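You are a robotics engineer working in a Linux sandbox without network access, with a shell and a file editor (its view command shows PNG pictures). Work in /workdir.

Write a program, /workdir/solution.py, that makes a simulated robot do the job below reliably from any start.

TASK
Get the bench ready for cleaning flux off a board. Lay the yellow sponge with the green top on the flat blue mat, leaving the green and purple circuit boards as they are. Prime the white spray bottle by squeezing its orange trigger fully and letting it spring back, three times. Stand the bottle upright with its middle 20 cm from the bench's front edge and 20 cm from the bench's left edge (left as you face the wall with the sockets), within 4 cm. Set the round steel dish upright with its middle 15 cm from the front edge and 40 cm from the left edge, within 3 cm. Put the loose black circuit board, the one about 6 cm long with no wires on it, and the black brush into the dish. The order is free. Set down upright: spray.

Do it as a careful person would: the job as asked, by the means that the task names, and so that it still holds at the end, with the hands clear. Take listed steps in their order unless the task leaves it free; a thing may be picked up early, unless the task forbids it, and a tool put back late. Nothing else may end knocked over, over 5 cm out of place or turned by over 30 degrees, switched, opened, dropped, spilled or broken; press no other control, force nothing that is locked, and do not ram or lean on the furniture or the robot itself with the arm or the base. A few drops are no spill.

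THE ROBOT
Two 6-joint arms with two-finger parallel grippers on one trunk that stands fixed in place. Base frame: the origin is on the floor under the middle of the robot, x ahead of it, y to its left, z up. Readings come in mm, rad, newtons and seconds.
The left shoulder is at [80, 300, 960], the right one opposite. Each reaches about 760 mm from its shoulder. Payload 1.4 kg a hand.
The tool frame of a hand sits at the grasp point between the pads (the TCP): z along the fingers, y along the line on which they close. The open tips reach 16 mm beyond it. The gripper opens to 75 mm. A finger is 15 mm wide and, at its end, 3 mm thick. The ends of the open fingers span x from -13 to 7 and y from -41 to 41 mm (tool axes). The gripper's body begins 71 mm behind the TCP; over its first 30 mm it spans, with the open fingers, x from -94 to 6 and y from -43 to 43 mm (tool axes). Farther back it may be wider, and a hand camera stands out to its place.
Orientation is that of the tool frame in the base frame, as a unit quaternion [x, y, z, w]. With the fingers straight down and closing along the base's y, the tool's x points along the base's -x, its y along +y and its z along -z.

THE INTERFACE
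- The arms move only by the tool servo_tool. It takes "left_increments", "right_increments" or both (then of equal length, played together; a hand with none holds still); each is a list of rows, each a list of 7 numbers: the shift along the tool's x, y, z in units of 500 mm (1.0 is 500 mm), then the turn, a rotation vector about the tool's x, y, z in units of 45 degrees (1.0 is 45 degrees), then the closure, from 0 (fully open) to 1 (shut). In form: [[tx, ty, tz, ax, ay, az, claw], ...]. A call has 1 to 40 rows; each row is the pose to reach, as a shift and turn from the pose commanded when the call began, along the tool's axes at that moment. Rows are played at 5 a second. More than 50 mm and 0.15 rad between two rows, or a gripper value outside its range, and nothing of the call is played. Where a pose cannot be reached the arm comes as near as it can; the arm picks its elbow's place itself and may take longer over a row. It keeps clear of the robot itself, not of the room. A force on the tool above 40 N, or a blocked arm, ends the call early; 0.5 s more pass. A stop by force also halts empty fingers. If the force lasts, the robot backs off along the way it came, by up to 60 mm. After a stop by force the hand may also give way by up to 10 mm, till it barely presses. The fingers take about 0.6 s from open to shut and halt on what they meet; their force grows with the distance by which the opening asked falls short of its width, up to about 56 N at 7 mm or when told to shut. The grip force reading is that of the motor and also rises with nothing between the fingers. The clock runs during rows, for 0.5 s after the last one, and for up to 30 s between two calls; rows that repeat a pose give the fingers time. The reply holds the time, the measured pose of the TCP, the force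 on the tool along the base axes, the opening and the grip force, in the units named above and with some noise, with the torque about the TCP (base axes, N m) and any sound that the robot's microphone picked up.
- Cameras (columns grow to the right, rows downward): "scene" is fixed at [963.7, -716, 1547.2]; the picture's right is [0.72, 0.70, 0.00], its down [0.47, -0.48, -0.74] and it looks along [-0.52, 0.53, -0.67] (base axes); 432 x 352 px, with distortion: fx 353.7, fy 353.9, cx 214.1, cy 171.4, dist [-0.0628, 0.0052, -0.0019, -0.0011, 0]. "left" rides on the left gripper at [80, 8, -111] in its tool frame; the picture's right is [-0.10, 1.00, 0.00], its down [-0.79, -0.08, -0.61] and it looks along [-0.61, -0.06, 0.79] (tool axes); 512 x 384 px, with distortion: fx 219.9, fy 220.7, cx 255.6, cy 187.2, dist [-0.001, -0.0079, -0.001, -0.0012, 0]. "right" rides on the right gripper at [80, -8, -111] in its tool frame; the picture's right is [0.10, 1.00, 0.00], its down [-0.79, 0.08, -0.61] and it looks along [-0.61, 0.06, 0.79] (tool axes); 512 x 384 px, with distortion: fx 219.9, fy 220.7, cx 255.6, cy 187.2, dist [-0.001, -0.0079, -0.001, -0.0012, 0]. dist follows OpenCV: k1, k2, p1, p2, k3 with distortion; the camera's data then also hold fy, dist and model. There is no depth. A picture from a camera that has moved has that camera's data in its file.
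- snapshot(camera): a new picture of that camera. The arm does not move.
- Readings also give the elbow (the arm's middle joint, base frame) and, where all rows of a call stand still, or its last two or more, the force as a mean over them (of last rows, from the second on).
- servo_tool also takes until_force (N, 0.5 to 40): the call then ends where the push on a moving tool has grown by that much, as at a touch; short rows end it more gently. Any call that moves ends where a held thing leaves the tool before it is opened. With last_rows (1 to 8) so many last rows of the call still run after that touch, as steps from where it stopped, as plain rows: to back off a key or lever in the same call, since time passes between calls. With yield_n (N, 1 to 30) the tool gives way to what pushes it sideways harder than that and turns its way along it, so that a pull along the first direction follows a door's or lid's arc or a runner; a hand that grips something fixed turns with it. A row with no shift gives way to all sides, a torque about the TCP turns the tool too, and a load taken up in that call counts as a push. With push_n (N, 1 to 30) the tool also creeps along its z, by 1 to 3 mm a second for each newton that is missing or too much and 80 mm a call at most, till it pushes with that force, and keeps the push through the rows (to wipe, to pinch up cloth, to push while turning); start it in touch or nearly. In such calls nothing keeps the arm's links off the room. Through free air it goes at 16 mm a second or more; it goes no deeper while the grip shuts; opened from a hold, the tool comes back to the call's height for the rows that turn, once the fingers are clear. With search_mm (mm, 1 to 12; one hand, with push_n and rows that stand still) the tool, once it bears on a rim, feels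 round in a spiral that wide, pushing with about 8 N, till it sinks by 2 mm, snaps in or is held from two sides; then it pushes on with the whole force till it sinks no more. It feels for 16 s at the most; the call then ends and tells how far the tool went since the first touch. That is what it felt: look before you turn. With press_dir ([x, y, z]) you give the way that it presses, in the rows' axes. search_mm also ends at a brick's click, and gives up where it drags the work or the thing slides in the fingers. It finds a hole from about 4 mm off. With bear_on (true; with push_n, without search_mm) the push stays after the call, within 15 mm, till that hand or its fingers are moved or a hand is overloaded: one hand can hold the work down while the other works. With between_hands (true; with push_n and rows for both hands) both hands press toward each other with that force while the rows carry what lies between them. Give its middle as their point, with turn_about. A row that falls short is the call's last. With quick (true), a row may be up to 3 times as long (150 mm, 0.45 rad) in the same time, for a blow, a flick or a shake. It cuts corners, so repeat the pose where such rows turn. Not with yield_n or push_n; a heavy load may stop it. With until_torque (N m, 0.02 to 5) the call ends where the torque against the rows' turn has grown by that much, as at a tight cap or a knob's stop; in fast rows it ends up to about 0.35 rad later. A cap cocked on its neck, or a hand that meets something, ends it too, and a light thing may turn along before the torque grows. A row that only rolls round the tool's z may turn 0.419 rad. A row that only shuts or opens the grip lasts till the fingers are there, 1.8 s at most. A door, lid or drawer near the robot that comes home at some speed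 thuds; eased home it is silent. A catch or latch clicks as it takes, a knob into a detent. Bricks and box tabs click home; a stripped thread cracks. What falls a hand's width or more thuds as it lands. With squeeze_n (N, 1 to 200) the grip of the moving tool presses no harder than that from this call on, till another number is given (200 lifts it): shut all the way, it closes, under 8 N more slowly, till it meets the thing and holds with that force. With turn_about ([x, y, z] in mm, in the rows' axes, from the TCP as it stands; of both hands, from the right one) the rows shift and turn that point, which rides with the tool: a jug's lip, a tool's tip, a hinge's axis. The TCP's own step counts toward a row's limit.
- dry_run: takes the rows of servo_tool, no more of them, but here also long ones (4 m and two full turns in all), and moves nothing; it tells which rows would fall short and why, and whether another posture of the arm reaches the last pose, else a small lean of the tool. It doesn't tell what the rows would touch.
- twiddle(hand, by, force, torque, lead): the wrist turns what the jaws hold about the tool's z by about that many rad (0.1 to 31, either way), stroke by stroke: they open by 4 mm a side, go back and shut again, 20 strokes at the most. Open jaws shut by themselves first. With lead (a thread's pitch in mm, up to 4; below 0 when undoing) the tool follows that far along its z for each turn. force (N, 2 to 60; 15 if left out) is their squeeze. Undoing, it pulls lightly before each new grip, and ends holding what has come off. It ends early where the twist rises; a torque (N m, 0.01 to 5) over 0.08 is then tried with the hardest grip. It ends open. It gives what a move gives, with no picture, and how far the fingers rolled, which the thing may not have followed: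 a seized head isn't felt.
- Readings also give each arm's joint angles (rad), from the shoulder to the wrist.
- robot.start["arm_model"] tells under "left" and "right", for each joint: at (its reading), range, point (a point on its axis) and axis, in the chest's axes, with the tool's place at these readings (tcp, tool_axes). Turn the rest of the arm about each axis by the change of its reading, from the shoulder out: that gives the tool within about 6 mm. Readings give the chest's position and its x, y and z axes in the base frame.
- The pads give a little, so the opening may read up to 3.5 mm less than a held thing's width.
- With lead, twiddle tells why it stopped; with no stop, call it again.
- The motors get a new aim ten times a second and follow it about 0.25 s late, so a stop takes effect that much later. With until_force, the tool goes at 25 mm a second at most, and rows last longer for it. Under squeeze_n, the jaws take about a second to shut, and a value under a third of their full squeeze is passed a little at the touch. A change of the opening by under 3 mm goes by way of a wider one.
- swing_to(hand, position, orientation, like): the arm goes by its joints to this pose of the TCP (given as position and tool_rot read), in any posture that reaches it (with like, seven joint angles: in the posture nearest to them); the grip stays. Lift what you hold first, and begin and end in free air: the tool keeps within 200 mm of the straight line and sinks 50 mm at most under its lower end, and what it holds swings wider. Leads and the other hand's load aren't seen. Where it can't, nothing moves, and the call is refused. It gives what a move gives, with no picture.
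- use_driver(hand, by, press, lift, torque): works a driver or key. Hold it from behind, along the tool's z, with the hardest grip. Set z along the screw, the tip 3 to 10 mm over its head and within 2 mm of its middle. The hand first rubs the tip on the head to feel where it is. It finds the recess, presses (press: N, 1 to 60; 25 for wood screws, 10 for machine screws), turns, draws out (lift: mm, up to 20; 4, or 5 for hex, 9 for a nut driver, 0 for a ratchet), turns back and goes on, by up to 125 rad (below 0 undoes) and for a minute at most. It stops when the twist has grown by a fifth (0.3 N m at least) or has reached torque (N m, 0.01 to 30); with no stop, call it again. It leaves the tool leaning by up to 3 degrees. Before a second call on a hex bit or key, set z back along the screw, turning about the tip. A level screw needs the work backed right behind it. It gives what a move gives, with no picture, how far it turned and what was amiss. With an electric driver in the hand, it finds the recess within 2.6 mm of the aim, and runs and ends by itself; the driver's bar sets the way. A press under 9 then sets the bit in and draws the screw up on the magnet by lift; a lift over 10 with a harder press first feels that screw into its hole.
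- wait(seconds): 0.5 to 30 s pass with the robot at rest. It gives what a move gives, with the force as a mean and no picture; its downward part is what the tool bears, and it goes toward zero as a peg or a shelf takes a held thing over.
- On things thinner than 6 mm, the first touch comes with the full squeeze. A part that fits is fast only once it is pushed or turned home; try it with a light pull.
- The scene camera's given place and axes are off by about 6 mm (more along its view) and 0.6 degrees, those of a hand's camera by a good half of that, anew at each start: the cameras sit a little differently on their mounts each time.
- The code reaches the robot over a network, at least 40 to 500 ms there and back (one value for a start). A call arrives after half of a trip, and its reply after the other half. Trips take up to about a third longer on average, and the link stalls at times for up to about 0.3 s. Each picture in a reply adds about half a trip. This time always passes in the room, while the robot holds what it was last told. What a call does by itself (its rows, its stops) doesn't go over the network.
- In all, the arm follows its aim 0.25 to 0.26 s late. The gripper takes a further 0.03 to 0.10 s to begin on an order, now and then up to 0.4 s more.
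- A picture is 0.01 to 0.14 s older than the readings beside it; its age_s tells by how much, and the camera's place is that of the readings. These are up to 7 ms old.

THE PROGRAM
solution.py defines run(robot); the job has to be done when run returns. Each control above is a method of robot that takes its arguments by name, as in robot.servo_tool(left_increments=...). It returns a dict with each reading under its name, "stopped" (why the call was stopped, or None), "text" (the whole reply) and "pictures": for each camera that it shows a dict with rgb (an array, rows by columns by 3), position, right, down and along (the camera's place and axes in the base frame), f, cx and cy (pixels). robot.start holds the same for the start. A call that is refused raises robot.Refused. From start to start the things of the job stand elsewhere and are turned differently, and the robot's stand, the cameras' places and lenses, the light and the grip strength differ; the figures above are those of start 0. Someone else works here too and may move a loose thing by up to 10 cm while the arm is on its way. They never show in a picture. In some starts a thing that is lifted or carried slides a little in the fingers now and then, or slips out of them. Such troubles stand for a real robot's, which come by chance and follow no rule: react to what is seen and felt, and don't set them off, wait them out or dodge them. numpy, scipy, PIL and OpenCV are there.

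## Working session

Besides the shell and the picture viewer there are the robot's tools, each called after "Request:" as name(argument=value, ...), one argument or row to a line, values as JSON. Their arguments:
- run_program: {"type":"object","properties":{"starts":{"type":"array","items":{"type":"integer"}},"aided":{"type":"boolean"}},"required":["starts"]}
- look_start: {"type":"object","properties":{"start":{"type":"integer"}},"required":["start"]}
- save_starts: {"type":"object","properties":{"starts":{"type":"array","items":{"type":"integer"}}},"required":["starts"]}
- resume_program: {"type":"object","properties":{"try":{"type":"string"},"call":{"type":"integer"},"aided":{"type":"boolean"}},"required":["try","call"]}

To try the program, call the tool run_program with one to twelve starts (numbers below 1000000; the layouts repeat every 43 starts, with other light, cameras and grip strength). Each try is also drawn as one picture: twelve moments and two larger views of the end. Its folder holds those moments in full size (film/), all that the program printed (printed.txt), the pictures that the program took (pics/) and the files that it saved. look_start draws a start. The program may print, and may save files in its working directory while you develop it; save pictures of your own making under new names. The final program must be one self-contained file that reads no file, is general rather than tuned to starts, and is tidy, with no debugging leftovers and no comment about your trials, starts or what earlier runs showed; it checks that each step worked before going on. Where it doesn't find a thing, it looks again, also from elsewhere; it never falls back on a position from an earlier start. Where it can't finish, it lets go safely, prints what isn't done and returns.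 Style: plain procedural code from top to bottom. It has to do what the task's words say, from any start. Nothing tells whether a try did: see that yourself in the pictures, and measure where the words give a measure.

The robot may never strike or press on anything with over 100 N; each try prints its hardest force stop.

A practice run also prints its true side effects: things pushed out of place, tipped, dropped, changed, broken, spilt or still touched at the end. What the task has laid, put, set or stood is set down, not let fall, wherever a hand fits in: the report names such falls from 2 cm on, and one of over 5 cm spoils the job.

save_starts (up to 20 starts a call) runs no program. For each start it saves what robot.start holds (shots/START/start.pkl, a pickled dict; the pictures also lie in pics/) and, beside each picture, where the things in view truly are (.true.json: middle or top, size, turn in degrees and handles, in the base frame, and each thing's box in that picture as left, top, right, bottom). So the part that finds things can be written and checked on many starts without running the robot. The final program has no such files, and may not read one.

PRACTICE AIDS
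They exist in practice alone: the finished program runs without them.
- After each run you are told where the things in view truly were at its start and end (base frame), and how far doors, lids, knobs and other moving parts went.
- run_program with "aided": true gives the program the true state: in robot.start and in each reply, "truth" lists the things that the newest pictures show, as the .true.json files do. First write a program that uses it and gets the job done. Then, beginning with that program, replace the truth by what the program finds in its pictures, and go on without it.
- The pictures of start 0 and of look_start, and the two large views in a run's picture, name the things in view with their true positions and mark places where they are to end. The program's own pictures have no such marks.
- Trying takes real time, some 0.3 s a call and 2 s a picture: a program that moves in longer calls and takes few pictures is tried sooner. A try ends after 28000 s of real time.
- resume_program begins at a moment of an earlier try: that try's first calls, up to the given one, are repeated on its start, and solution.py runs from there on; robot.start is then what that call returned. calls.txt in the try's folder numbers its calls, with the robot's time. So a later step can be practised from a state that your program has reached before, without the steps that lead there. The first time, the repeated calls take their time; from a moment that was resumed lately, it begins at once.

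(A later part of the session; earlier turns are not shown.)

```bash
cd /workdir; cat src/50_things* src/60_view*
```

```text
# ---------------------------------------------------------------- finding things


def prism(outline, width):
    """A convex part from its side outline (along, height) and its width."""
    return np.array([(x, side * width / 2, BENCH + z) for x, z in outline for side in (-1, 1)], float)


def block(x0, x1, width, z0, z1):
    return prism([(x0, z0), (x1, z0), (x1, z1), (x0, z1)], width)


def drum(radius, z0, z1):
    return np.vstack([radius * heading(np.arange(12) * np.pi / 6) + (BENCH + z) * UP for z in (z0, z1)])


# Each thing as convex parts, with whether each shows the thing's colour (0.5: it may); then its length, width and height from above.
MODELS = {
    "bottle": ([(drum(16, 163, 183), 1), (drum(10.5, 183, 196), 1), (block(45, 58, 16, 209, 225), 1),
                (prism([(33, 202), (40, 203), (47, 178), (40, 177)], 13), 1), (prism([(40, 177), (47, 178), (45, 157), (39, 157)], 13), 1),
                (prism([(-33, 212), (-26, 222), (5, 224), (5, 196), (-18, 194)], 22), 0), (prism([(5, 224), (44, 226), (44, 208), (5, 196)], 22), 0),
                (prism([(-38, 184), (-33, 212), (-18, 194)], 20), 0), (drum(13, 138, 163), 0)], 36, 36, 173),
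    "sponge": ([(block(-47, 47, 54, 25, 32), 1), (block(-42, 42, 64, 25, 32), 1)], 94, 64, 30),
    "board": ([(block(-26, 26, 28, 8.5, 11), 1), (block(-26, 26, 28, -4, 8), 0.5)], 52, 29, 9),
    "brush": ([(prism([(-68, 0), (-68, 5), (66, 21), (67, 16)], 10), 1), (prism([(37, 0), (68, 2), (66, 21), (35, 17)], 11), 1)], 136, 14, 10),
    "green": ([(block(-35, 35, 46, 4, 7), 1)], 70, 46, 6),
    "purple": ([(block(-22, 22, 32, 4, 6), 1)], 44, 32, 6)}
SURE = {"bottle": 0.62, "sponge": 0.8, "board": 0.6, "brush": 0.62, "green": 0.7, "purple": 0.6, "dish": 0.4}
RIM, RIM_TOP, FLOOR, FLOOR_TOP = 74.3, BENCH + 42, 65.5, BENCH + 10
HULLS = {"bottle": [drum(42, 0, 95), np.vstack([drum(42, 80, 95), drum(17, 140, 195)]), block(-40, 60, 24, 182, 226)], "dish": [drum(77, 0, 43)],
         "sponge": [block(-48, 48, 66, 0, 34)], "brush": [block(-70, 70, 14, 0, 20)], "board": [block(-27, 27, 30, 0, 13)],
         "green": [block(-37, 37, 50, 4, 8)], "purple": [block(-24, 24, 36, 4, 7)]}
# What may hide a thing, or be taken for it.
HIDDEN_BY = {"bottle": [], "purple": ["bottle"], "green": ["bottle"], "sponge": ["bottle", "green"], "dish": ["bottle"],
             "brush": ["bottle", "sponge", "dish"], "board": ["bottle", "green", "purple", "sponge", "dish", "brush"]}


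def ramp(values, low, high):
    return np.clip((values - low) / (high - low), 0, 1)


def colours_of(name, view):
    """How much each pixel shows the colour of a thing, from 0 to 1; for a hand's camera, as it may look in various lights."""
    rgb, close = view["rgb"], view["name"] != "scene"
    hue, saturation, value = hue_of(rgb)
    pale = rgb[(saturation < 0.35) & (value > 60) & (value < 240)]
    hue, saturation, value = hue_of(rgb * (pale.mean() / pale.mean(0)) if len(pale) > 500 else rgb)
    if name in IN_DISH:
        size = 2 * int(view["K"][0, 0] * (35 / 160 if close else 35 / 800)) + 1
        around = cv2.morphologyEx(cv2.blur(value, (3, 3)), cv2.MORPH_CLOSE, np.ones((size, size), np.uint8))
        levels = [(0.25, 0.18), (0.35, 0.26), (0.5, 0.38), (0.66, 0.52)] if close else [(0.55, 0.33)]
        return [ramp(value / (around + 1), *level) * ramp(saturation * value, 45, 25) for level in levels]
    middle, spread, least = {"bottle": (31, 13, 0.4), "sponge": (130, 35, 0.15), "green": (135, 35, 0.15), "purple": (270, 35, 0.15)}[name]
    plain = ramp(np.abs(hue - middle), spread + 6, spread) * ramp(saturation, least, 1.7 * least) * ramp(value, 10, 22)
    if name == "bottle" and close:
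        glaring = ramp(rgb[..., 0], 235, 248) * ramp(np.abs(hue - 42), 28, 22) * ramp(saturation, 0.15, 0.3)
        return [plain, np.maximum(plain, glaring)]
    return [plain]


def filled(image, size):
    """The image with its gaps up to this size closed."""
    padded = np.pad(image.astype(np.float32), size)
    return cv2.morphologyEx(padded, cv2.MORPH_CLOSE, cv2.getStructuringElement(cv2.MORPH_ELLIPSE, (size, size)))[size:-size, size:-size]


def speckled(view, pose):
    """How much a board's top shows bright parts among dark ones, from 0 to 1."""
    x, y = grid(np.linspace(-21, 21, 29), np.linspace(-9, 9, 13))
    gray = np.log(sample(view["rgb"], project(view, placed(np.c_[x, y, 0 * x + BENCH + 11], pose))).mean(-1) + 10)
    return ramp(np.percentile(gray, 90) - np.percentile(gray, 15), 0.2, 0.7)


def placed(points, pose, lift=0.0):
    return points @ turn(2, pose[2]).T + [pose[0], pose[1], lift]


def without(view, names):
    """The view with these things marked as hiding what lies behind them."""
    covered = view["covered"].astype(np.uint8)
    for name in names:
        for hull in HULLS[name] if name in S["things"] else []:
            pixels = project(view, placed(hull, S["things"][name], IN_DISH[name] if in_dish(name) else 0.0))
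            if np.abs(pixels).max() < 3000:
                cv2.fillConvexPoly(covered, cv2.convexHull(np.round(pixels).astype(np.int32)), 1)
    return dict(view, covered=covered > 0)


def matcher(name, view, colour, near):
    """A function that tells how well the thing covers its colour in the picture (0 to 1), at a pose close to this one.

    A fourth number in the pose lifts the thing.
    """
    parts = MODELS[name][0]
    lift = MAT_TOP - BENCH if name in ("sponge", "board", "brush") and on_mat(near) else 0.0
    around = placed(np.vstack([part for part, _ in parts]), near, lift)
    around = project(view, np.vstack([around + 16 * way for way in heading(np.arange(8) * np.pi / 4)]
                                     + [placed(drum(60, 157, 225), near)] * (name == "bottle")))
    corner, step = around.min(0), np.sqrt(np.prod(np.ptp(around, axis=0))) / 130 + 1e-3
    columns, rows = np.clip(np.ptp(around, axis=0) / step, 8, 500).astype(int)
    pixels = corner + step * np.stack(np.meshgrid(np.arange(columns), np.arange(rows)), -1)
    window = cv2.fillConvexPoly(np.zeros((rows, columns), np.uint8), cv2.convexHull(((around - corner) / step).astype(np.int32)), 1)
    seen = window * in_sight(view, pixels)
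    shown = sample(colour, pixels) * seen
    if name == "board":
        shown = filled(shown, 31) * seen
    blur = max(0.7 / step, 1.0)

    def match(pose):
        canvas = np.zeros((rows, columns), np.uint8)
        solids = [(placed(part, pose, lift + pose[3:].sum()), shade) for part, shade in parts]
        for points, shade in sorted(solids, key=lambda solid: -np.linalg.norm(solid[0].mean(0) - view["place"])):
            hull = cv2.convexHull(np.round(16 * (project(view, points) - corner) / step).clip(-30000, 30000).astype(np.int32))
            cv2.fillConvexPoly(canvas, hull, int(2 * shade), cv2.LINE_8, 4)
        drawn = cv2.GaussianBlur((canvas == 2).astype(np.float32), (0, 0), blur)
        whole, drawn, counted = (drawn ** 2).sum(), drawn * seen * (canvas != 1), shown * (canvas != 1)
        return 2 * (drawn * counted).sum() / (max((drawn ** 2).sum(), 0.7 * whole) + (counted ** 2).sum() + 1)

    return match


def rim_matcher(view):
    """As matcher, for the dish: how sharply its rim and the edge of its floor stand out."""
    gray = cv2.GaussianBlur(np.log(view["rgb"].mean(2) + 15), (0, 0), 0.7)
    slope = np.stack([cv2.Sobel(gray, cv2.CV_32F, 1, 0) / 8, cv2.Sobel(gray, cv2.CV_32F, 0, 1) / 8])
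    slope /= np.hypot(*slope) + 0.04
    turned = [cv2.GaussianBlur(image, (0, 0), 0.7) for image in (slope[0] ** 2 - slope[1] ** 2, 2 * slope[0] * slope[1])]
    ring = heading(np.arange(60) * np.pi / 30)

    def match(pose):
        total = 0.0
        for radius, z, weight in ((RIM, RIM_TOP, 0.65), (FLOOR, FLOOR_TOP, 0.35)):
            pixels = project(view, pose[..., None, :] * [1, 1, 0] + radius * ring + z * UP)
            tangent = np.roll(pixels, 1, -2) - np.roll(pixels, -1, -2)
            angle = 2 * np.arctan2(tangent[..., 1], tangent[..., 0])
            seen = in_sight(view, pixels)
            across = -np.cos(angle) * sample(turned[0], pixels) - np.sin(angle) * sample(turned[1], pixels)
            total += weight * (np.sign(across) * np.sqrt(np.abs(across)) * seen).sum(-1) / np.maximum(seen.sum(-1), 40)
        return total

    return match


def polish(match, pose, reach):
    """The pose near this one that matches best, and its match."""
    simplex = np.vstack([pose, pose + reach * np.diag([1, 1, 0.03, 1][:len(pose)])])
    options = {"initial_simplex": simplex, "xatol": 0.1, "fatol": 1e-3, "maxfev": 40 * len(pose)}
    best = minimize(lambda x: -match(x), pose, method="Nelder-Mead", options=options)
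    return best.x, -best.fun


def on_mat(pose, margin=0.0):
    return "mat" in S and (np.abs((pose[:2] - S["mat"][:2]) @ turn(2, S["mat"][2])[:2, :2]) < MAT_SIZE / 2 - margin).all()


def work_area(places):
    """Which places lie on the free part of the bench."""
    if "bench" not in S:
        return np.ones(places.shape[:-1], bool)
    back, left = np.moveaxis((places[..., :2] - S["bench"][:2]) @ turn(2, S["bench"][2])[:2, :2], -1, 0)
    return (back > 10) & (back < 430) & ((left < -12) | (not S["calibrated"]))


def peaks(score, count, apart):
    found = []
    for _ in range(count):
        row, column = np.unravel_index(score.argmax(), score.shape)
        found.append((row, column))
        score = score.copy()
        score[max(row - apart, 0):row + apart, max(column - apart, 0):column + apart] = -1
    return found


def guesses(name, view, colour, low, high):
    """Rough poses at which a patch of the thing's colour and size lies."""
    _, length, width, height = MODELS[name]
    flat, seen, places = top_view(dict(view, rgb=colour), BENCH + height, np.subtract(low, 90), np.add(high, 90), 3.0)
    flat = filled(flat * seen, 9 if name == "board" else 1)
    offsets = np.stack(np.meshgrid(*[np.arange(-81, 82, 3.0)] * 2, indexing="ij"), -1)
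    yaws = np.arange(1 if name == "bottle" else 18) * np.pi / 18
    scores = []
    for yaw in yaws:
        out = (np.abs(offsets @ turn(2, yaw)[:2, :2]) - [length / 2, width / 2]).max(-1)
        inner, outer = (out < 0).astype(np.float32), (out < 12).astype(np.float32)
        scores.append(2 * cv2.filter2D(flat, -1, inner) / (inner.sum() + cv2.filter2D(flat, -1, outer)))
    best = np.max(scores, 0) * work_area(places) * ((places[..., :2] >= low) & (places[..., :2] <= high)).all(-1)
    return [np.r_[places[at][:2], yaws[np.argmax(scores, 0)[at]]] for at in peaks(best, 6, 10) if best[at] > max(0.25, 0.7 * best.max())]


def prepared(name, view):
    """Pairs of the view without what hides the thing or looks like it, and the thing's colour in it."""
    covered = view["covered"]
    if name in IN_DISH and view["name"] != "scene":  # the bench's rim is as dark as they are
        pixels = np.stack(np.meshgrid(*[np.arange(size) for size in covered.shape[::-1]]), -1)
        covered = covered | ((on_level(view, pixels, BENCH)[:, :2] - S["bench"][:2]) @ heading(S["bench"][2])[:2] < 5).reshape(covered.shape)
    return [(without(dict(view, covered=covered & (colour < 0.5 if name == "bottle" else True)), HIDDEN_BY[name]), colour)
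            for colour in colours_of(name, view)]


def locate(name, view, near=None, within=130.0):
    """The poses (x, y, yaw) at which one picture shows a thing, each with how well it matches, the best first."""
    low, high = ((250, -750), (850, 600)) if near is None else (near[:2] - within, near[:2] + within)
    found = []
    if name == "dish":
        match = rim_matcher(without(view, HIDDEN_BY[name]))
        poses = np.stack(np.meshgrid(np.arange(low[0], high[0], 3.0), np.arange(low[1], high[1], 3.0), [0.0], indexing="ij"), -1)[:, :, 0]
        score = np.array([match(row) for row in poses]) * work_area(poses)
        found = [polish(match, poses[at], 2.0) for at in peaks(score, 4, 3)]
    for view, colour in prepared(name, view) if name != "dish" else []:
        for guess in guesses(name, view, colour, low, high) + [near] * (near is not None and name in MOVABLE):
            match = matcher(name, view, colour, guess)
            turns = {"bottle": np.arange(8) * np.pi / 4, "brush": [0, np.pi]}.get(name, [0])
            tries = sorted([guess + [0, 0, angle] for angle in turns], key=match)[-3:]
            pose = max([polish(match, pose, 6.0) for pose in tries], key=lambda entry: entry[1])[0]
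            pose, score = polish(matcher(name, view, colour, pose), pose, 2.0)
            found.append((pose, score * (speckled(view, pose) if name == "board" else 1.0)))
    return sorted([entry for entry in found if entry[1] > SURE[name]], key=lambda entry: -entry[1])


def fit_bottle(views, pose, across):
    """The bottle's pose from several views at once, and its match in the last, which alone sets its place across the hand."""
    start = np.r_[pose, 0]
    matches = [max([matcher("bottle", *pair, pose) for pair in prepared("bottle", view)], key=lambda match: polish(match, start, 6.0)[1])
               for view in views]

    def together(x):
        return np.mean([match(x) for match in matches]) - np.sum(((x - start) / [70, 70, 3, 50]) ** 2)

    fitted = polish(together, polish(together, start, 6.0)[0], 3.0)[0]
    best = max([fitted + step * np.r_[across, 0] for step in np.arange(-12, 12.1, 0.5)], key=matches[-1])
    return best[:3], matches[-1](best)


def refit_bottle(view, pose):
    """The bottle's pose from one view between the fingers, and its match."""
    start, fits = np.r_[pose, 0], []
    for pair in prepared("bottle", view):
        match = matcher("bottle", *pair, pose)
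        fits.append(polish(lambda x: match(x) - np.sum(((x - start) / [70, 70, 3, 15]) ** 2), start, 5.0))
    fitted, score = max(fits, key=lambda fit: fit[1])
    return fitted[:3], score


def locate_in_dish(name, view):
    """The best pose for the board (a patch of fine detail) or the brush (a dark bar) in the dish, and its match."""
    middle = S["things"]["dish"][:2]
    rgb, seen, _ = top_view(view, BENCH + IN_DISH[name] + 9, middle - 90, middle + 90, 1.0)
    gray = np.log(rgb.mean(2) + 10).astype(np.float32)
    x, y, yaw = grid(np.arange(-48, 49, 3.0), np.arange(-48, 49, 3.0), np.arange(36) * np.pi / 36)
    poses = np.c_[x, y, yaw][np.hypot(x, y) < (48 if name == "board" else 25)]

    def under(image, along, across):
        points = np.c_[along, across] @ np.swapaxes(turn(2, poses[:, 2])[:, :2, :2], 1, 2) + poses[:, None, :2] + 90
        return sample(image * seen, points[..., ::-1])

    if name == "board":
        detail = ramp(np.sqrt(np.abs(cv2.cornerMinEigenVal(gray, 5))), 0.015, 0.05)
        score = under(detail, *grid(np.linspace(-24, 24, 9), np.linspace(-13, 13, 6))).mean(1)
    else:
        along = np.linspace(-48, 48, 25)
        one, bar, other = [under(gray, along, 0 * along + across) for across in (-10, 0, 10)]
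        score = (ramp(np.minimum(one, other) - bar, 0.08, 0.3) * (bar > 0)).mean(1) - np.hypot(*poses.T[:2]) / 500
    return poses[score.argmax()] + np.r_[middle, 0], score.max()
# ---------------------------------------------------------------- looking from close by


def viewpoints(name, spot, rather):
    """Hands and joint angles from which a hand's camera sees a thing at this spot well, the best first."""
    found = []
    for hand in SIDE:
        place, axes = S["mount"][hand]
        sight = axes @ [0, -0.42, 1] / np.hypot(0.42, 1)
        distances = [270, 310] if name in ("dish", "brush") else [200, 230, 270, 320]
        swing, tilt, distance = grid(np.arange(-1.2, 1.3, 0.2), np.arange(-0.2, 1.2, 0.1), distances)
        azimuth = np.arctan2(*(spot - foot(hand))[1::-1]) + swing
        R = aim(azimuth, tilt)
        eye = spot - distance[:, None] * (R @ sight)
        q, room = solve(hand, eye - R @ place, R)
        cost = 0.3 * np.abs(swing) + distance / 200 + np.abs(tilt - (0.8 if name == "bottle" else 0.0)) - (hand == rather)
        if name == "bottle" and name in S["things"]:
            cost += 0.7 * np.abs(np.cos(azimuth - S["things"][name][2]))
        usable = (room > 10) & ~cramped(q) & (clearance(hand, q) > (60 if name == "bottle" else 35))
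        found += [(cost[k], hand, q[k]) for k in np.flatnonzero(usable) if name == "bottle" or not hidden(eye[k], spot[None])]
    return [entry[1:] for entry in sorted(found, key=lambda entry: entry[0])]


def close_views(name, spot, count, rather=None):
    """Pictures of a spot, taken one after the other from places well apart."""
    choices = viewpoints(name, np.r_[spot[:2], BENCH + (185 if name == "bottle" else 15)], rather)
    for _ in range(count):
        if not choices:
            break
        hand, q = choices[0]
        choices = [(other, angles) for other, angles in choices if other != hand or np.abs(angles - q).max() > 0.6]
        if park(other_hand(hand)) and travel(hand, q):
            yield look(hand)


def other_hand(hand):
    return "left" if hand == "right" else "right"


def apart(a, b, period=2 * np.pi):
    """How far two poses are from each other; a turn counts by how far it moves a point 40 mm from the middle."""
    return np.hypot(np.linalg.norm((a - b)[:2]), 40 * wrap(a[2] - b[2], period))


def note(name, pose):
    """Notes where a thing is now. What lies in the dish goes with it."""
    for other in contents() if name == "dish" else []:
        S["things"][other] = S["things"][other] + (pose - S["things"][name]) * [1, 1, 0]
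    S["things"][name] = pose
    S["seen close"].discard(name)


def keep(name, pose, view):
    """Notes a sighting. One from afar does not replace one from close by that it bears out."""
    S["seen"].add(name)
    before = S["things"].get(name)
    if view["name"] == "scene" and name in S["seen close"] and np.linalg.norm((pose - before)[:2]) < 12:
        return
    if before is not None and name != "bottle":  # the others are handled the same both ways round
        pose = np.r_[pose[:2], before[2] + (name != "dish") * wrap(pose[2] - before[2], np.pi)]
    note(name, pose)
    if view["name"] != "scene" and name != "dish":
        S["seen close"].add(name)


def spot_in(name, view, anywhere=False, within=130.0):
    """Looks for a thing in a picture, first where it was last seen. Tells whether it is there."""
    if name in MOVABLE:
        areas = [(S["things"][name], within)] if name in S["things"] else []
        areas += [(None, 0)] * anywhere
    else:
        areas = [(S["mat"], 110)]
    empty = [pose for other, pose in S["empty"] if other == name and view["name"] == "scene"]
    for near, reach in areas:
        found = locate(name, view, near, reach)
        if name in S["seen close"] and name in ("board", "brush", "sponge"):  # a shadow may match as well as the thing itself
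            found.sort(key=lambda entry: 0.012 * min(apart(entry[0], S["things"][name], np.pi), 15) - entry[1])
        for pose, _ in found:
            if all(np.linalg.norm((pose - other)[:2]) > 15 for other in empty):
                keep(name, pose, view)
                return True
    return False


def confirm(name):
    """Looks with the hands' cameras where a thing was last seen. If it is not there, the scene camera is not believed there again."""
    pose = S["things"][name]
    if any(spot_in(name, view) for view in close_views(name, pose, 3)):
        return True
    S["empty"].append((name, pose))
    S["seen"].discard(name)
    return False


def search(name):
    """Looks for a thing with the hands' cameras: where it was last seen, then all along the bench. Tells whether it is found."""
    spots = [(S["things"][name], 2)] if name in S["things"] else []
    if name in MOVABLE:
        spots += [(on_bench(back, right), 1) for back in (130, 300) for right in range(100, 1000, 200)]
    else:
        spots += [(S["mat"], 2)]
    return any(spot_in(name, view, True) for spot, count in spots for view in close_views(name, spot, count))


def look_into_dish():
    """Looks in the dish for the brush and the board, unless they have been seen elsewhere."""
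    for view in close_views("dish", S["things"]["dish"], 3):
        for name in [name for name in ("brush", "board") if name not in S["seen"]]:
            pose, score = locate_in_dish(name, view)
            report("in dish", name, score)  # debug
            if score > 0.65:
                keep(name, pose, view)
        if S["seen"] >= set(IN_DISH):
            break
```

```bash
cd /workdir; cat src/70_plan*
```

```text
# ---------------------------------------------------------------- planning

PINCH, TIP = np.array([2.0, 0.0, 10.0]), np.array([6.7, 0.0, 16.0])
TILTS = [0.0, 0.2, 0.4, 0.55, 0.7, 0.8, 0.87]
HANG = {"bottle": 13.0, "dish": 10.0}  # how much lower a heavy thing may hang than the readings tell


def grip_table(spots, heights, R, width, opening, cost, skew=0.0):
    """Grips that pinch at these spots, with the fingertips this high above the bench."""
    p = spots - R @ PINCH
    p[:, 2] = BENCH + heights - (R @ TIP)[:, 2]
    return [dict(zip(("p", "R", "width", "opening", "cost", "skew"), values))
            for values in zip(p, R, *[np.broadcast_to(column, len(p)) for column in (width, opening, cost, skew)])]


def grips(name):
    """The ways to hold a thing, in its own frame. A skew grip turns the thing by that much as the fingers shut."""
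    if name == "sponge":
        azimuth, tilt, back = grid([0, np.pi], TILTS, [0, 12, 24])
        return grip_table(-back[:, None] * heading(azimuth), 13, aim(azimuth, tilt), 64, OPEN, tilt + (back / 18) ** 2)
    if name == "board":
        side, tilt, back, skew = grid(range(4), TILTS, [-2, 6, 14], [0, -0.2, 0.2, -0.4, 0.4])
        across = side % 2 == 0
        cost = tilt + np.where(across, (back / 12) ** 2, 0.5 + (back / 5) ** 2) + 3 * np.abs(skew) * np.where(across, 1, 2)
        return grip_table(-back[:, None] * heading(side * np.pi / 2), 2.5, aim(side * np.pi / 2, tilt), np.where(across, 29, 52),
                          np.where(across, 52 + 30 * np.abs(skew), OPEN), cost, skew)
    if name == "brush":
        azimuth, tilt, along, skew = grid([0, np.pi], TILTS, [0, -18, 18], [0, -0.25, 0.25, -0.5, 0.5])
        return grip_table(along[:, None] * heading(0 * along), 2.5, aim(azimuth, tilt), 9, 40 + 30 * np.abs(skew),
                          tilt + np.abs(along) / 25 + 3 * np.abs(skew), skew)
    if name == "dish":
        angle, side, tilt = grid(np.arange(24) * np.pi / 12, [-1, 1], TILTS[:5])
        R = turn(2, angle) @ turn(1, 0.3) @ aim(side * np.pi / 2, tilt)
        return grip_table(69.5 * heading(angle), 20, R, 3, 36, tilt)
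    azimuth, tilt, skew = grid([0, np.pi], [0.6, 0.8, 1.0, 1.2, 1.4], [0, -0.22, 0.22, -0.45, 0.45])
    head = [dict(p=(BENCH + 208) * UP, R=aim(a, t), width=22, opening=OPEN, cost=1.5 * (t - 0.6) + 2.5 * abs(k), skew=k)
            for a, t, k in zip(azimuth, tilt, skew) if abs(k) < 0.3 or a == 0 or t < 0.9]
    side, lean, tilt = grid([-1, 1], [-0.15, 0, 0.15], [1.35, 1.5])
    return head + [dict(p=(BENCH + 156) * UP - 5 * R[:, 2], R=R, width=31, opening=47, cost=2.8 + abs(k), skew=0)
                   for R, k in zip(aim(side * (np.pi / 2 - lean), tilt), lean)]


def trigger_grips():
    """The ways to have one finger before the trigger and the other behind the neck, under the head's tail."""
    side, tilt = grid([-1, 1], [1.35, 1.5])
    return [dict(p=[14, 0, BENCH + 149] + 2 * R[:, 2], R=R, width=62, opening=OPEN, cost=3 * (1.5 - t), skew=0)
            for R, t in zip(aim(side * np.pi / 2, tilt), tilt)]


def hand_at(grip, poses, lift=0.0):
    """Where the hand is when it holds a thing at these poses."""
    R = turn(2, poses[..., 2])
    return R @ grip["p"] + poses * [1, 1, 0] + np.multiply.outer(lift, UP), R @ grip["R"]


def as_held(grip, pose):
    """The pose that a thing takes when the fingers shut on it."""
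    spot = (grip["p"] + grip["R"] @ PINCH)[:2]
    return np.r_[pose[:2] + (turn(2, pose[2]) - turn(2, pose[2] + grip["skew"]))[:2, :2] @ spot, pose[2] + grip["skew"]]


def way_out(name, R):
    """From a grip to the free air next to it."""
    if name == "bottle":
        return -85 * R[..., 2]
    return 60 * UP - 25 * R[..., 2] * [1, 1, 0]


def reach_room(hand, name, grip, poses, lift, width):
    """Room to reach and clearance from other things for the hand at a thing and on its way in."""
    p, R = hand_at(grip, poses, lift)
    q, room = solve(hand, np.array([p + share * way_out(name, R) for share in (0, 0.4, 1)]), np.array([R] * 3))
    room = np.where(cramped(q), -1, room).min(0)
    return room, (clearance(hand, q, width, name).min(0) if np.any(room > 0) else room)


def footprint(name):
    """Points on the outline and the underside of a thing."""
    x, y = grid(*[np.arange(-78, 79, 3.0)] * 2)
    points = np.c_[x, y, 0 * x + BENCH]
    depth = -np.min([outside(points, np.zeros(3), shape) for shape in SHAPES[name]], 0)
    return points[(depth >= 0) & (((depth < 3) & ((x + y) % 6 == 0)) | ((x % 18 == 0) & (y % 18 == 0)))]


def spread_out(name, poses, lift):
    """The footprint at each of these poses."""
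    return footprint(name) @ np.swapaxes(turn(2, poses[..., 2]), -1, -2) + (poses * [1, 1, 0] + np.multiply.outer(lift, UP))[..., None, :]


def thing_gap(name, poses, lift):
    return gaps(spread_out(name, poses, lift), name, False).min(-1)


def goal_spot(name):
    return on_bench(*{"bottle": (200, 200), "dish": (150, 400)}[name])


def goals(name):
    """Poses at which a thing may be set down for good, the height of the surface there and the cost of each."""
    if name == "sponge":
        u, v, yaw = grid(np.arange(-124, 125, 4.0), np.arange(-56, 57, 4.0), np.arange(18) * np.pi / 18)
        poses = placed(np.c_[u, v, 0 * u], S["mat"]) + np.outer(yaw + S["mat"][2], UP)
        poses = poses[np.min([outside(poses, S["things"][board], SHAPES[board][0]) for board in ("green", "purple")], 0) > 36]
        x, y = grid(np.linspace(-44, 44, 9), np.linspace(-30, 30, 11))
        under = np.c_[x, y, 0 * x] @ np.swapaxes(turn(2, poses[:, 2]), 1, 2) + poses[:, None] * [1, 1, 0]
        share = ramp(outside(under, S["mat"], (0, *MAT_SIZE / 2, 0)), 3, -3).mean(1)
        poses, share = poses[share > 0.62], share[share > 0.62]
        gap = thing_gap(name, poses, 0.0)
        poses, cost = poses[gap > 4.5], (14 * (1 - share) + 0.3 * np.maximum(9 - gap, 0))[gap > 4.5]
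        return np.vstack([poses, poses + np.pi * UP]), MAT_TOP - BENCH, np.r_[cost, cost]
    if name in IN_DISH:
        yaw, side = grid(np.arange(36) * np.pi / 18, [-1, 1] if name == "board" else [0])
        poses = S["things"]["dish"] * [1, 1, 0] + 31 * side[:, None] * heading(yaw + np.pi / 2) + np.outer(yaw, UP)
        other = "brush" if name == "board" else "board"
        if in_dish(other):
            gap = outside(spread_out(name, poses, 0.0), S["things"][other], SHAPES[other][0]).min(-1)
            return poses, IN_DISH[name], 0.3 * np.maximum(7 - gap, 0)
        toward = np.arctan2(*(S["things"]["dish"] - foot("right"))[1::-1])
        return poses, IN_DISH[name], 1.5 * wrap(yaw - toward, np.pi) ** 2
    angle, off, yaw = grid(np.arange(6) * np.pi / 3, [0, 12], np.arange(24) * np.pi / 12)
    keep = (off > 0) | (angle == 0)
    poses = goal_spot(name) * [1, 1, 0] + off[:, None] * heading(angle) + np.outer(yaw, UP) - 5 * (name == "bottle") * heading(yaw)
    poses, cost = poses[keep], off[keep] / 8
    if name == "bottle" and S["squeezes"] < 3:
        ease = np.max([np.minimum(*reach_room(hand, name, grip, poses, 0.0, OPEN)) for hand in SIDE for grip in trigger_grips()], 0)
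        toward = np.arctan2(*(goal_spot(name) - foot("left"))[1::-1])
        cost += 5 * (ease < 12) + wrap(poses[:, 2] - toward - np.pi / 2, np.pi) ** 2 + 0.3 * (np.sin(poses[:, 2]) < 0)
        cost += 1.5 * (np.cos(poses[:, 2] - np.arctan2(*(goal_spot(name) - S["eye"])[1::-1])) > 0.88)
    cost += 0.3 * np.maximum(8 - outside(spread_out(name, poses, 0.0), S["mat"], (0, *MAT_SIZE / 2, 0)).min(-1), 0)
    free = thing_gap(name, poses, 0.0) > 8
    return poses[free], 0.0, cost[free]


def spare_spots(name):
    """Free places on the bench where a thing can wait, as goals gives them."""
    back, right, yaw = grid(np.arange(90, 300, 40), np.arange(70, 850, 45), np.arange(12) * np.pi / 6)
    poses = np.array([on_bench(*spot) for spot in zip(back, right)]) * [1, 1, 0] + np.outer(yaw, UP)
    free = (thing_gap(name, poses, 0.0) > 35) & (outside(poses, S["mat"], (0, *MAT_SIZE / 2, 0)) > 75)
    for other in ("bottle", "dish"):
        free &= (other == name) | (np.linalg.norm((poses - goal_spot(other))[:, :2], axis=1) > 150)
    return poses[free], 0.0, np.linalg.norm((poses - S["things"][name])[free, :2], axis=1) / 200


def surface(name):
    """How high above the bench a thing lies."""
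    return IN_DISH[name] if in_dish(name) else (MAT_TOP - BENCH) * on_mat(S["things"][name], -10)


def carry_path(hand, name, grip, start, goal):
    """Poses and heights along which a held thing goes to its goal, as low as the things on the way let it; or None."""
    best, hang = (np.inf, None), HANG.get(name, 0.0)
    lifts = np.array([20.0, 29, 38, 48, 58, 70]) + hang
    across = np.cross((goal - start) * [1, 1, 0], UP)
    across /= np.linalg.norm(across) + 1e-6
    short = wrap(goal[2] - start[2])
    for bow, twist in zip(*grid([0, -90, 90, -180, 180], [short, short - np.copysign(2 * np.pi, short)])):
        share = np.linspace(0, 1, int((np.linalg.norm((goal - start)[:2]) + 2 * abs(bow)) / 20 + abs(twist) / 0.08) + 3)[:, None]
        poses = start + share * np.r_[(goal - start)[:2], twist] + bow * np.sin(np.pi * share) * across
        back = (poses[:, :2] - S["bench"][:2]) @ heading(S["bench"][2])[:2]
        left = (poses[:, :2] - S["bench"][:2]) @ heading(S["bench"][2] + np.pi / 2)[:2]
        if abs(bow) / 6 >= best[0] or back.min() < min(back[0], back[-1], 60) - 1 or left.max() > max(left[0], left[-1], -60) + 1:
            continue
        stack = np.broadcast_to(poses[:, None], (len(poses), len(lifts), 3))
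        q, room = solve(hand, *hand_at(grip, stack, lifts))
        if room.max(1).min() < 0:
            continue
        gap = np.minimum(thing_gap(name, stack, lifts - hang), clearance(hand, q, grip["width"], name))
        need = np.minimum(12, np.minimum(gap[0].max() - 1 + 40 * share, gap[-1].max() - 1 + 40 * (1 - share)))
        if not (gap >= need).any(1).all():
            continue
        least = lifts[(gap >= need).argmax(1)]
        if name in IN_DISH and np.linalg.norm((goal - S["things"]["dish"])[:2]) < 58:
            least[-1] = max(least[-1], 58)
        steps = np.abs(np.subtract.outer(np.arange(len(poses)), np.arange(len(poses))))
        heights = (least - 12 * np.maximum(steps - 1, 0)).max(1)
        q, room = solve(hand, *hand_at(grip, poses, heights))
        cost = heights.max() * (3 if hang else 0.5) + abs(bow) / 6
        if room.min() > 2 and np.abs(np.diff(q, axis=0)).max() < 0.4 and not cramped(q).any() and cost < best[0]:
            best = cost, (poses, heights)
    return best[1]


def strain(room, gap):
    """The cost of working close to the arm's limits or to other things."""
    return np.where((room > 3) & (gap > 1), np.maximum(15 - room, 0) / 8 + np.maximum(14 - gap, 0) / 6, np.inf)


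def ease_at(hand, name, grip, poses, level, costs):
    """The cost of setting a thing down, or taking it up, at each of the poses; only the most promising are fully checked."""
    total = costs + strain(solve(hand, *hand_at(grip, poses, level))[1], 99)
    order = np.argsort(total)[:60]
    room, gap = reach_room(hand, name, grip, poses[order], level, min(grip["width"] + 12, OPEN))
    checked = np.full(len(poses), np.inf)
    checked[order] = total[order] + strain(room + 99 * (room > 3), gap + 8)
    return checked


def load_point(grip):
    """Where the weight of the held thing acts, in the tool frame."""
    return -(grip["p"] * [1, 1, 0]) @ grip["R"]


def droop(name, hand, grip, poses):
    """The cost of bearing a thing at these poses where the arm gives so far under it that it may count as blocked."""
    worst = 0.0
    for q in solve(hand, *hand_at(grip, poses))[0] if name == "bottle" else []:
        R = chain(hand, np.array([q, q - GIVE * levers(hand, q, load_point(grip))]))[1]
        worst = max(worst, Rotation.from_matrix(R[0].T @ R[1]).magnitude())
    return 80 * max(worst - 0.155, 0)


def taking_cost(name, hand, grip):
    """The cost of bringing a hand to a grip on a thing where it lies. Grips like those that have failed cost more."""
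    pose = as_held(grip, S["things"][name])
    p, R = hand_at(grip, pose)
    if solve(hand, p, R)[1] < 0:
        return np.inf
    cost = grip["cost"] + strain(*reach_room(hand, name, grip, pose, surface(name), grip["opening"]))
    cost += 0.8 * sum((name, hand) == miss[:2] and np.linalg.norm(miss[2] - grip["R"]) < 0.4 for miss in S["misses"])
    return cost + 9 * any(name == "dish" and outside(p, S["things"][other], SHAPES[other][0]) < 28 for other in contents())


def plan(name, targets):
    """The best hand, grip and goal for moving a thing to one of the targets; or None."""
    poses, level, costs = targets
    options = []
    for hand in SIDE if len(poses) else []:
        for grip in grips(name):
            start, cost = as_held(grip, S["things"][name]), taking_cost(name, hand, grip)
            if np.isfinite(cost):
                total = cost + ease_at(hand, name, grip, poses, level, costs + 0.15 * np.abs(wrap(poses[:, 2] - start[2])))
                options += [(total[k] + droop(name, hand, grip, np.array([start, poses[k]])), hand, grip, start, poses[k])
                            for k in np.argsort(total)[:12:4] if np.isfinite(total[k])]
    for cost, hand, grip, start, goal in sorted(options, key=lambda option: option[0])[:40]:
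        path = carry_path(hand, name, grip, start, goal)
        if path is not None:
            return {"name": name, "hand": hand, "grip": grip, "goal": goal, "level": level, "path": path, "cost": cost}
    return None


def out_of_the_way(other, move):
    """Targets for a thing at which it does not hinder a planned move."""
    p, R = hand_at(move["grip"], *move["path"])
    p, R = np.vstack([p, p + way_out(move["name"], R)]), np.vstack([R, R])
    p, R, arm = true_chain(move["hand"], solve(move["hand"], p, R)[0])
    balls = hand_balls(OPEN)
    swept = np.concatenate([p[:, None] + balls[:, :3] @ np.swapaxes(R, 1, 2), arm], 1)
    radii = np.broadcast_to(np.r_[balls[:, 3], np.full(arm.shape[1], 42)], swept.shape[:2])
    low = swept[..., 2] - radii < BENCH + SHAPES[other][-1][4] + 25
    poses, level, costs = spare_spots(other)
    if other in HANG:
        final = goals(other)
        poses, costs = np.vstack([poses, final[0]]), np.r_[costs + 3, final[2]]
    gap = np.array([(outside(swept[low], pose, SHAPES[other][0]) - radii[low]).min() for pose in poses])
    free = (gap > 15) & (np.linalg.norm((poses - S["things"][other])[:, :2], axis=1) > 30)
    return poses[free], level, (costs + np.maximum(35 - gap, 0) / 10)[free]


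def next_move(name, loose):
    """The move that brings a thing to its goal; else one that takes a loose thing out of its way, or lays it down for a better grip."""
    targets = goals(name)
    loose = [other for other in loose if other != name and other in S["seen"] and not in_dish(other)
             and not (other == "dish" and name in IN_DISH)]
    if not len(targets[0]):
        for other in loose if name in HANG else []:
            if outside(spread_out(other, S["things"][other], 0.0), goal_spot(name), (0, 0, 0, 65 if name == "bottle" else 85)).min() < 0:
                return plan(other, spare_spots(other))
        return None
    direct = plan(name, targets)
    endings = [(grip["cost"] + ease_at(hand, name, grip, *targets).min(), hand, grip) for hand in SIDE for grip in grips(name)
               if name == "sponge" or (direct is None and not grip["skew"])]
    endings = sorted([ending for ending in endings if np.isfinite(ending[0])], key=lambda ending: ending[0])
    enough = min([ending[0] - 4.2 for ending in endings] + [targets[2].min()]) + 6.5 if name == "sponge" else 7.0
    if direct and (direct["cost"] < enough or S["detours"].get(name, 0) > 2):
        return direct
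    S["detours"][name] = S["detours"].get(name, 0) + 1
    for other in loose:
        pose = S["things"].pop(other)
        freed = plan(name, goals(name))
        S["things"][other] = pose
        move = freed and freed["cost"] < enough and plan(other, out_of_the_way(other, freed))
        if move:
            return move
    poses, level, costs = spare_spots(name)
    onward = [cost + ease_at(hand, name, grip, poses, level, costs) for cost, hand, grip in endings[:12] if cost < enough]
    return (onward and plan(name, (poses, level, np.min(onward, 0)))) or direct
```

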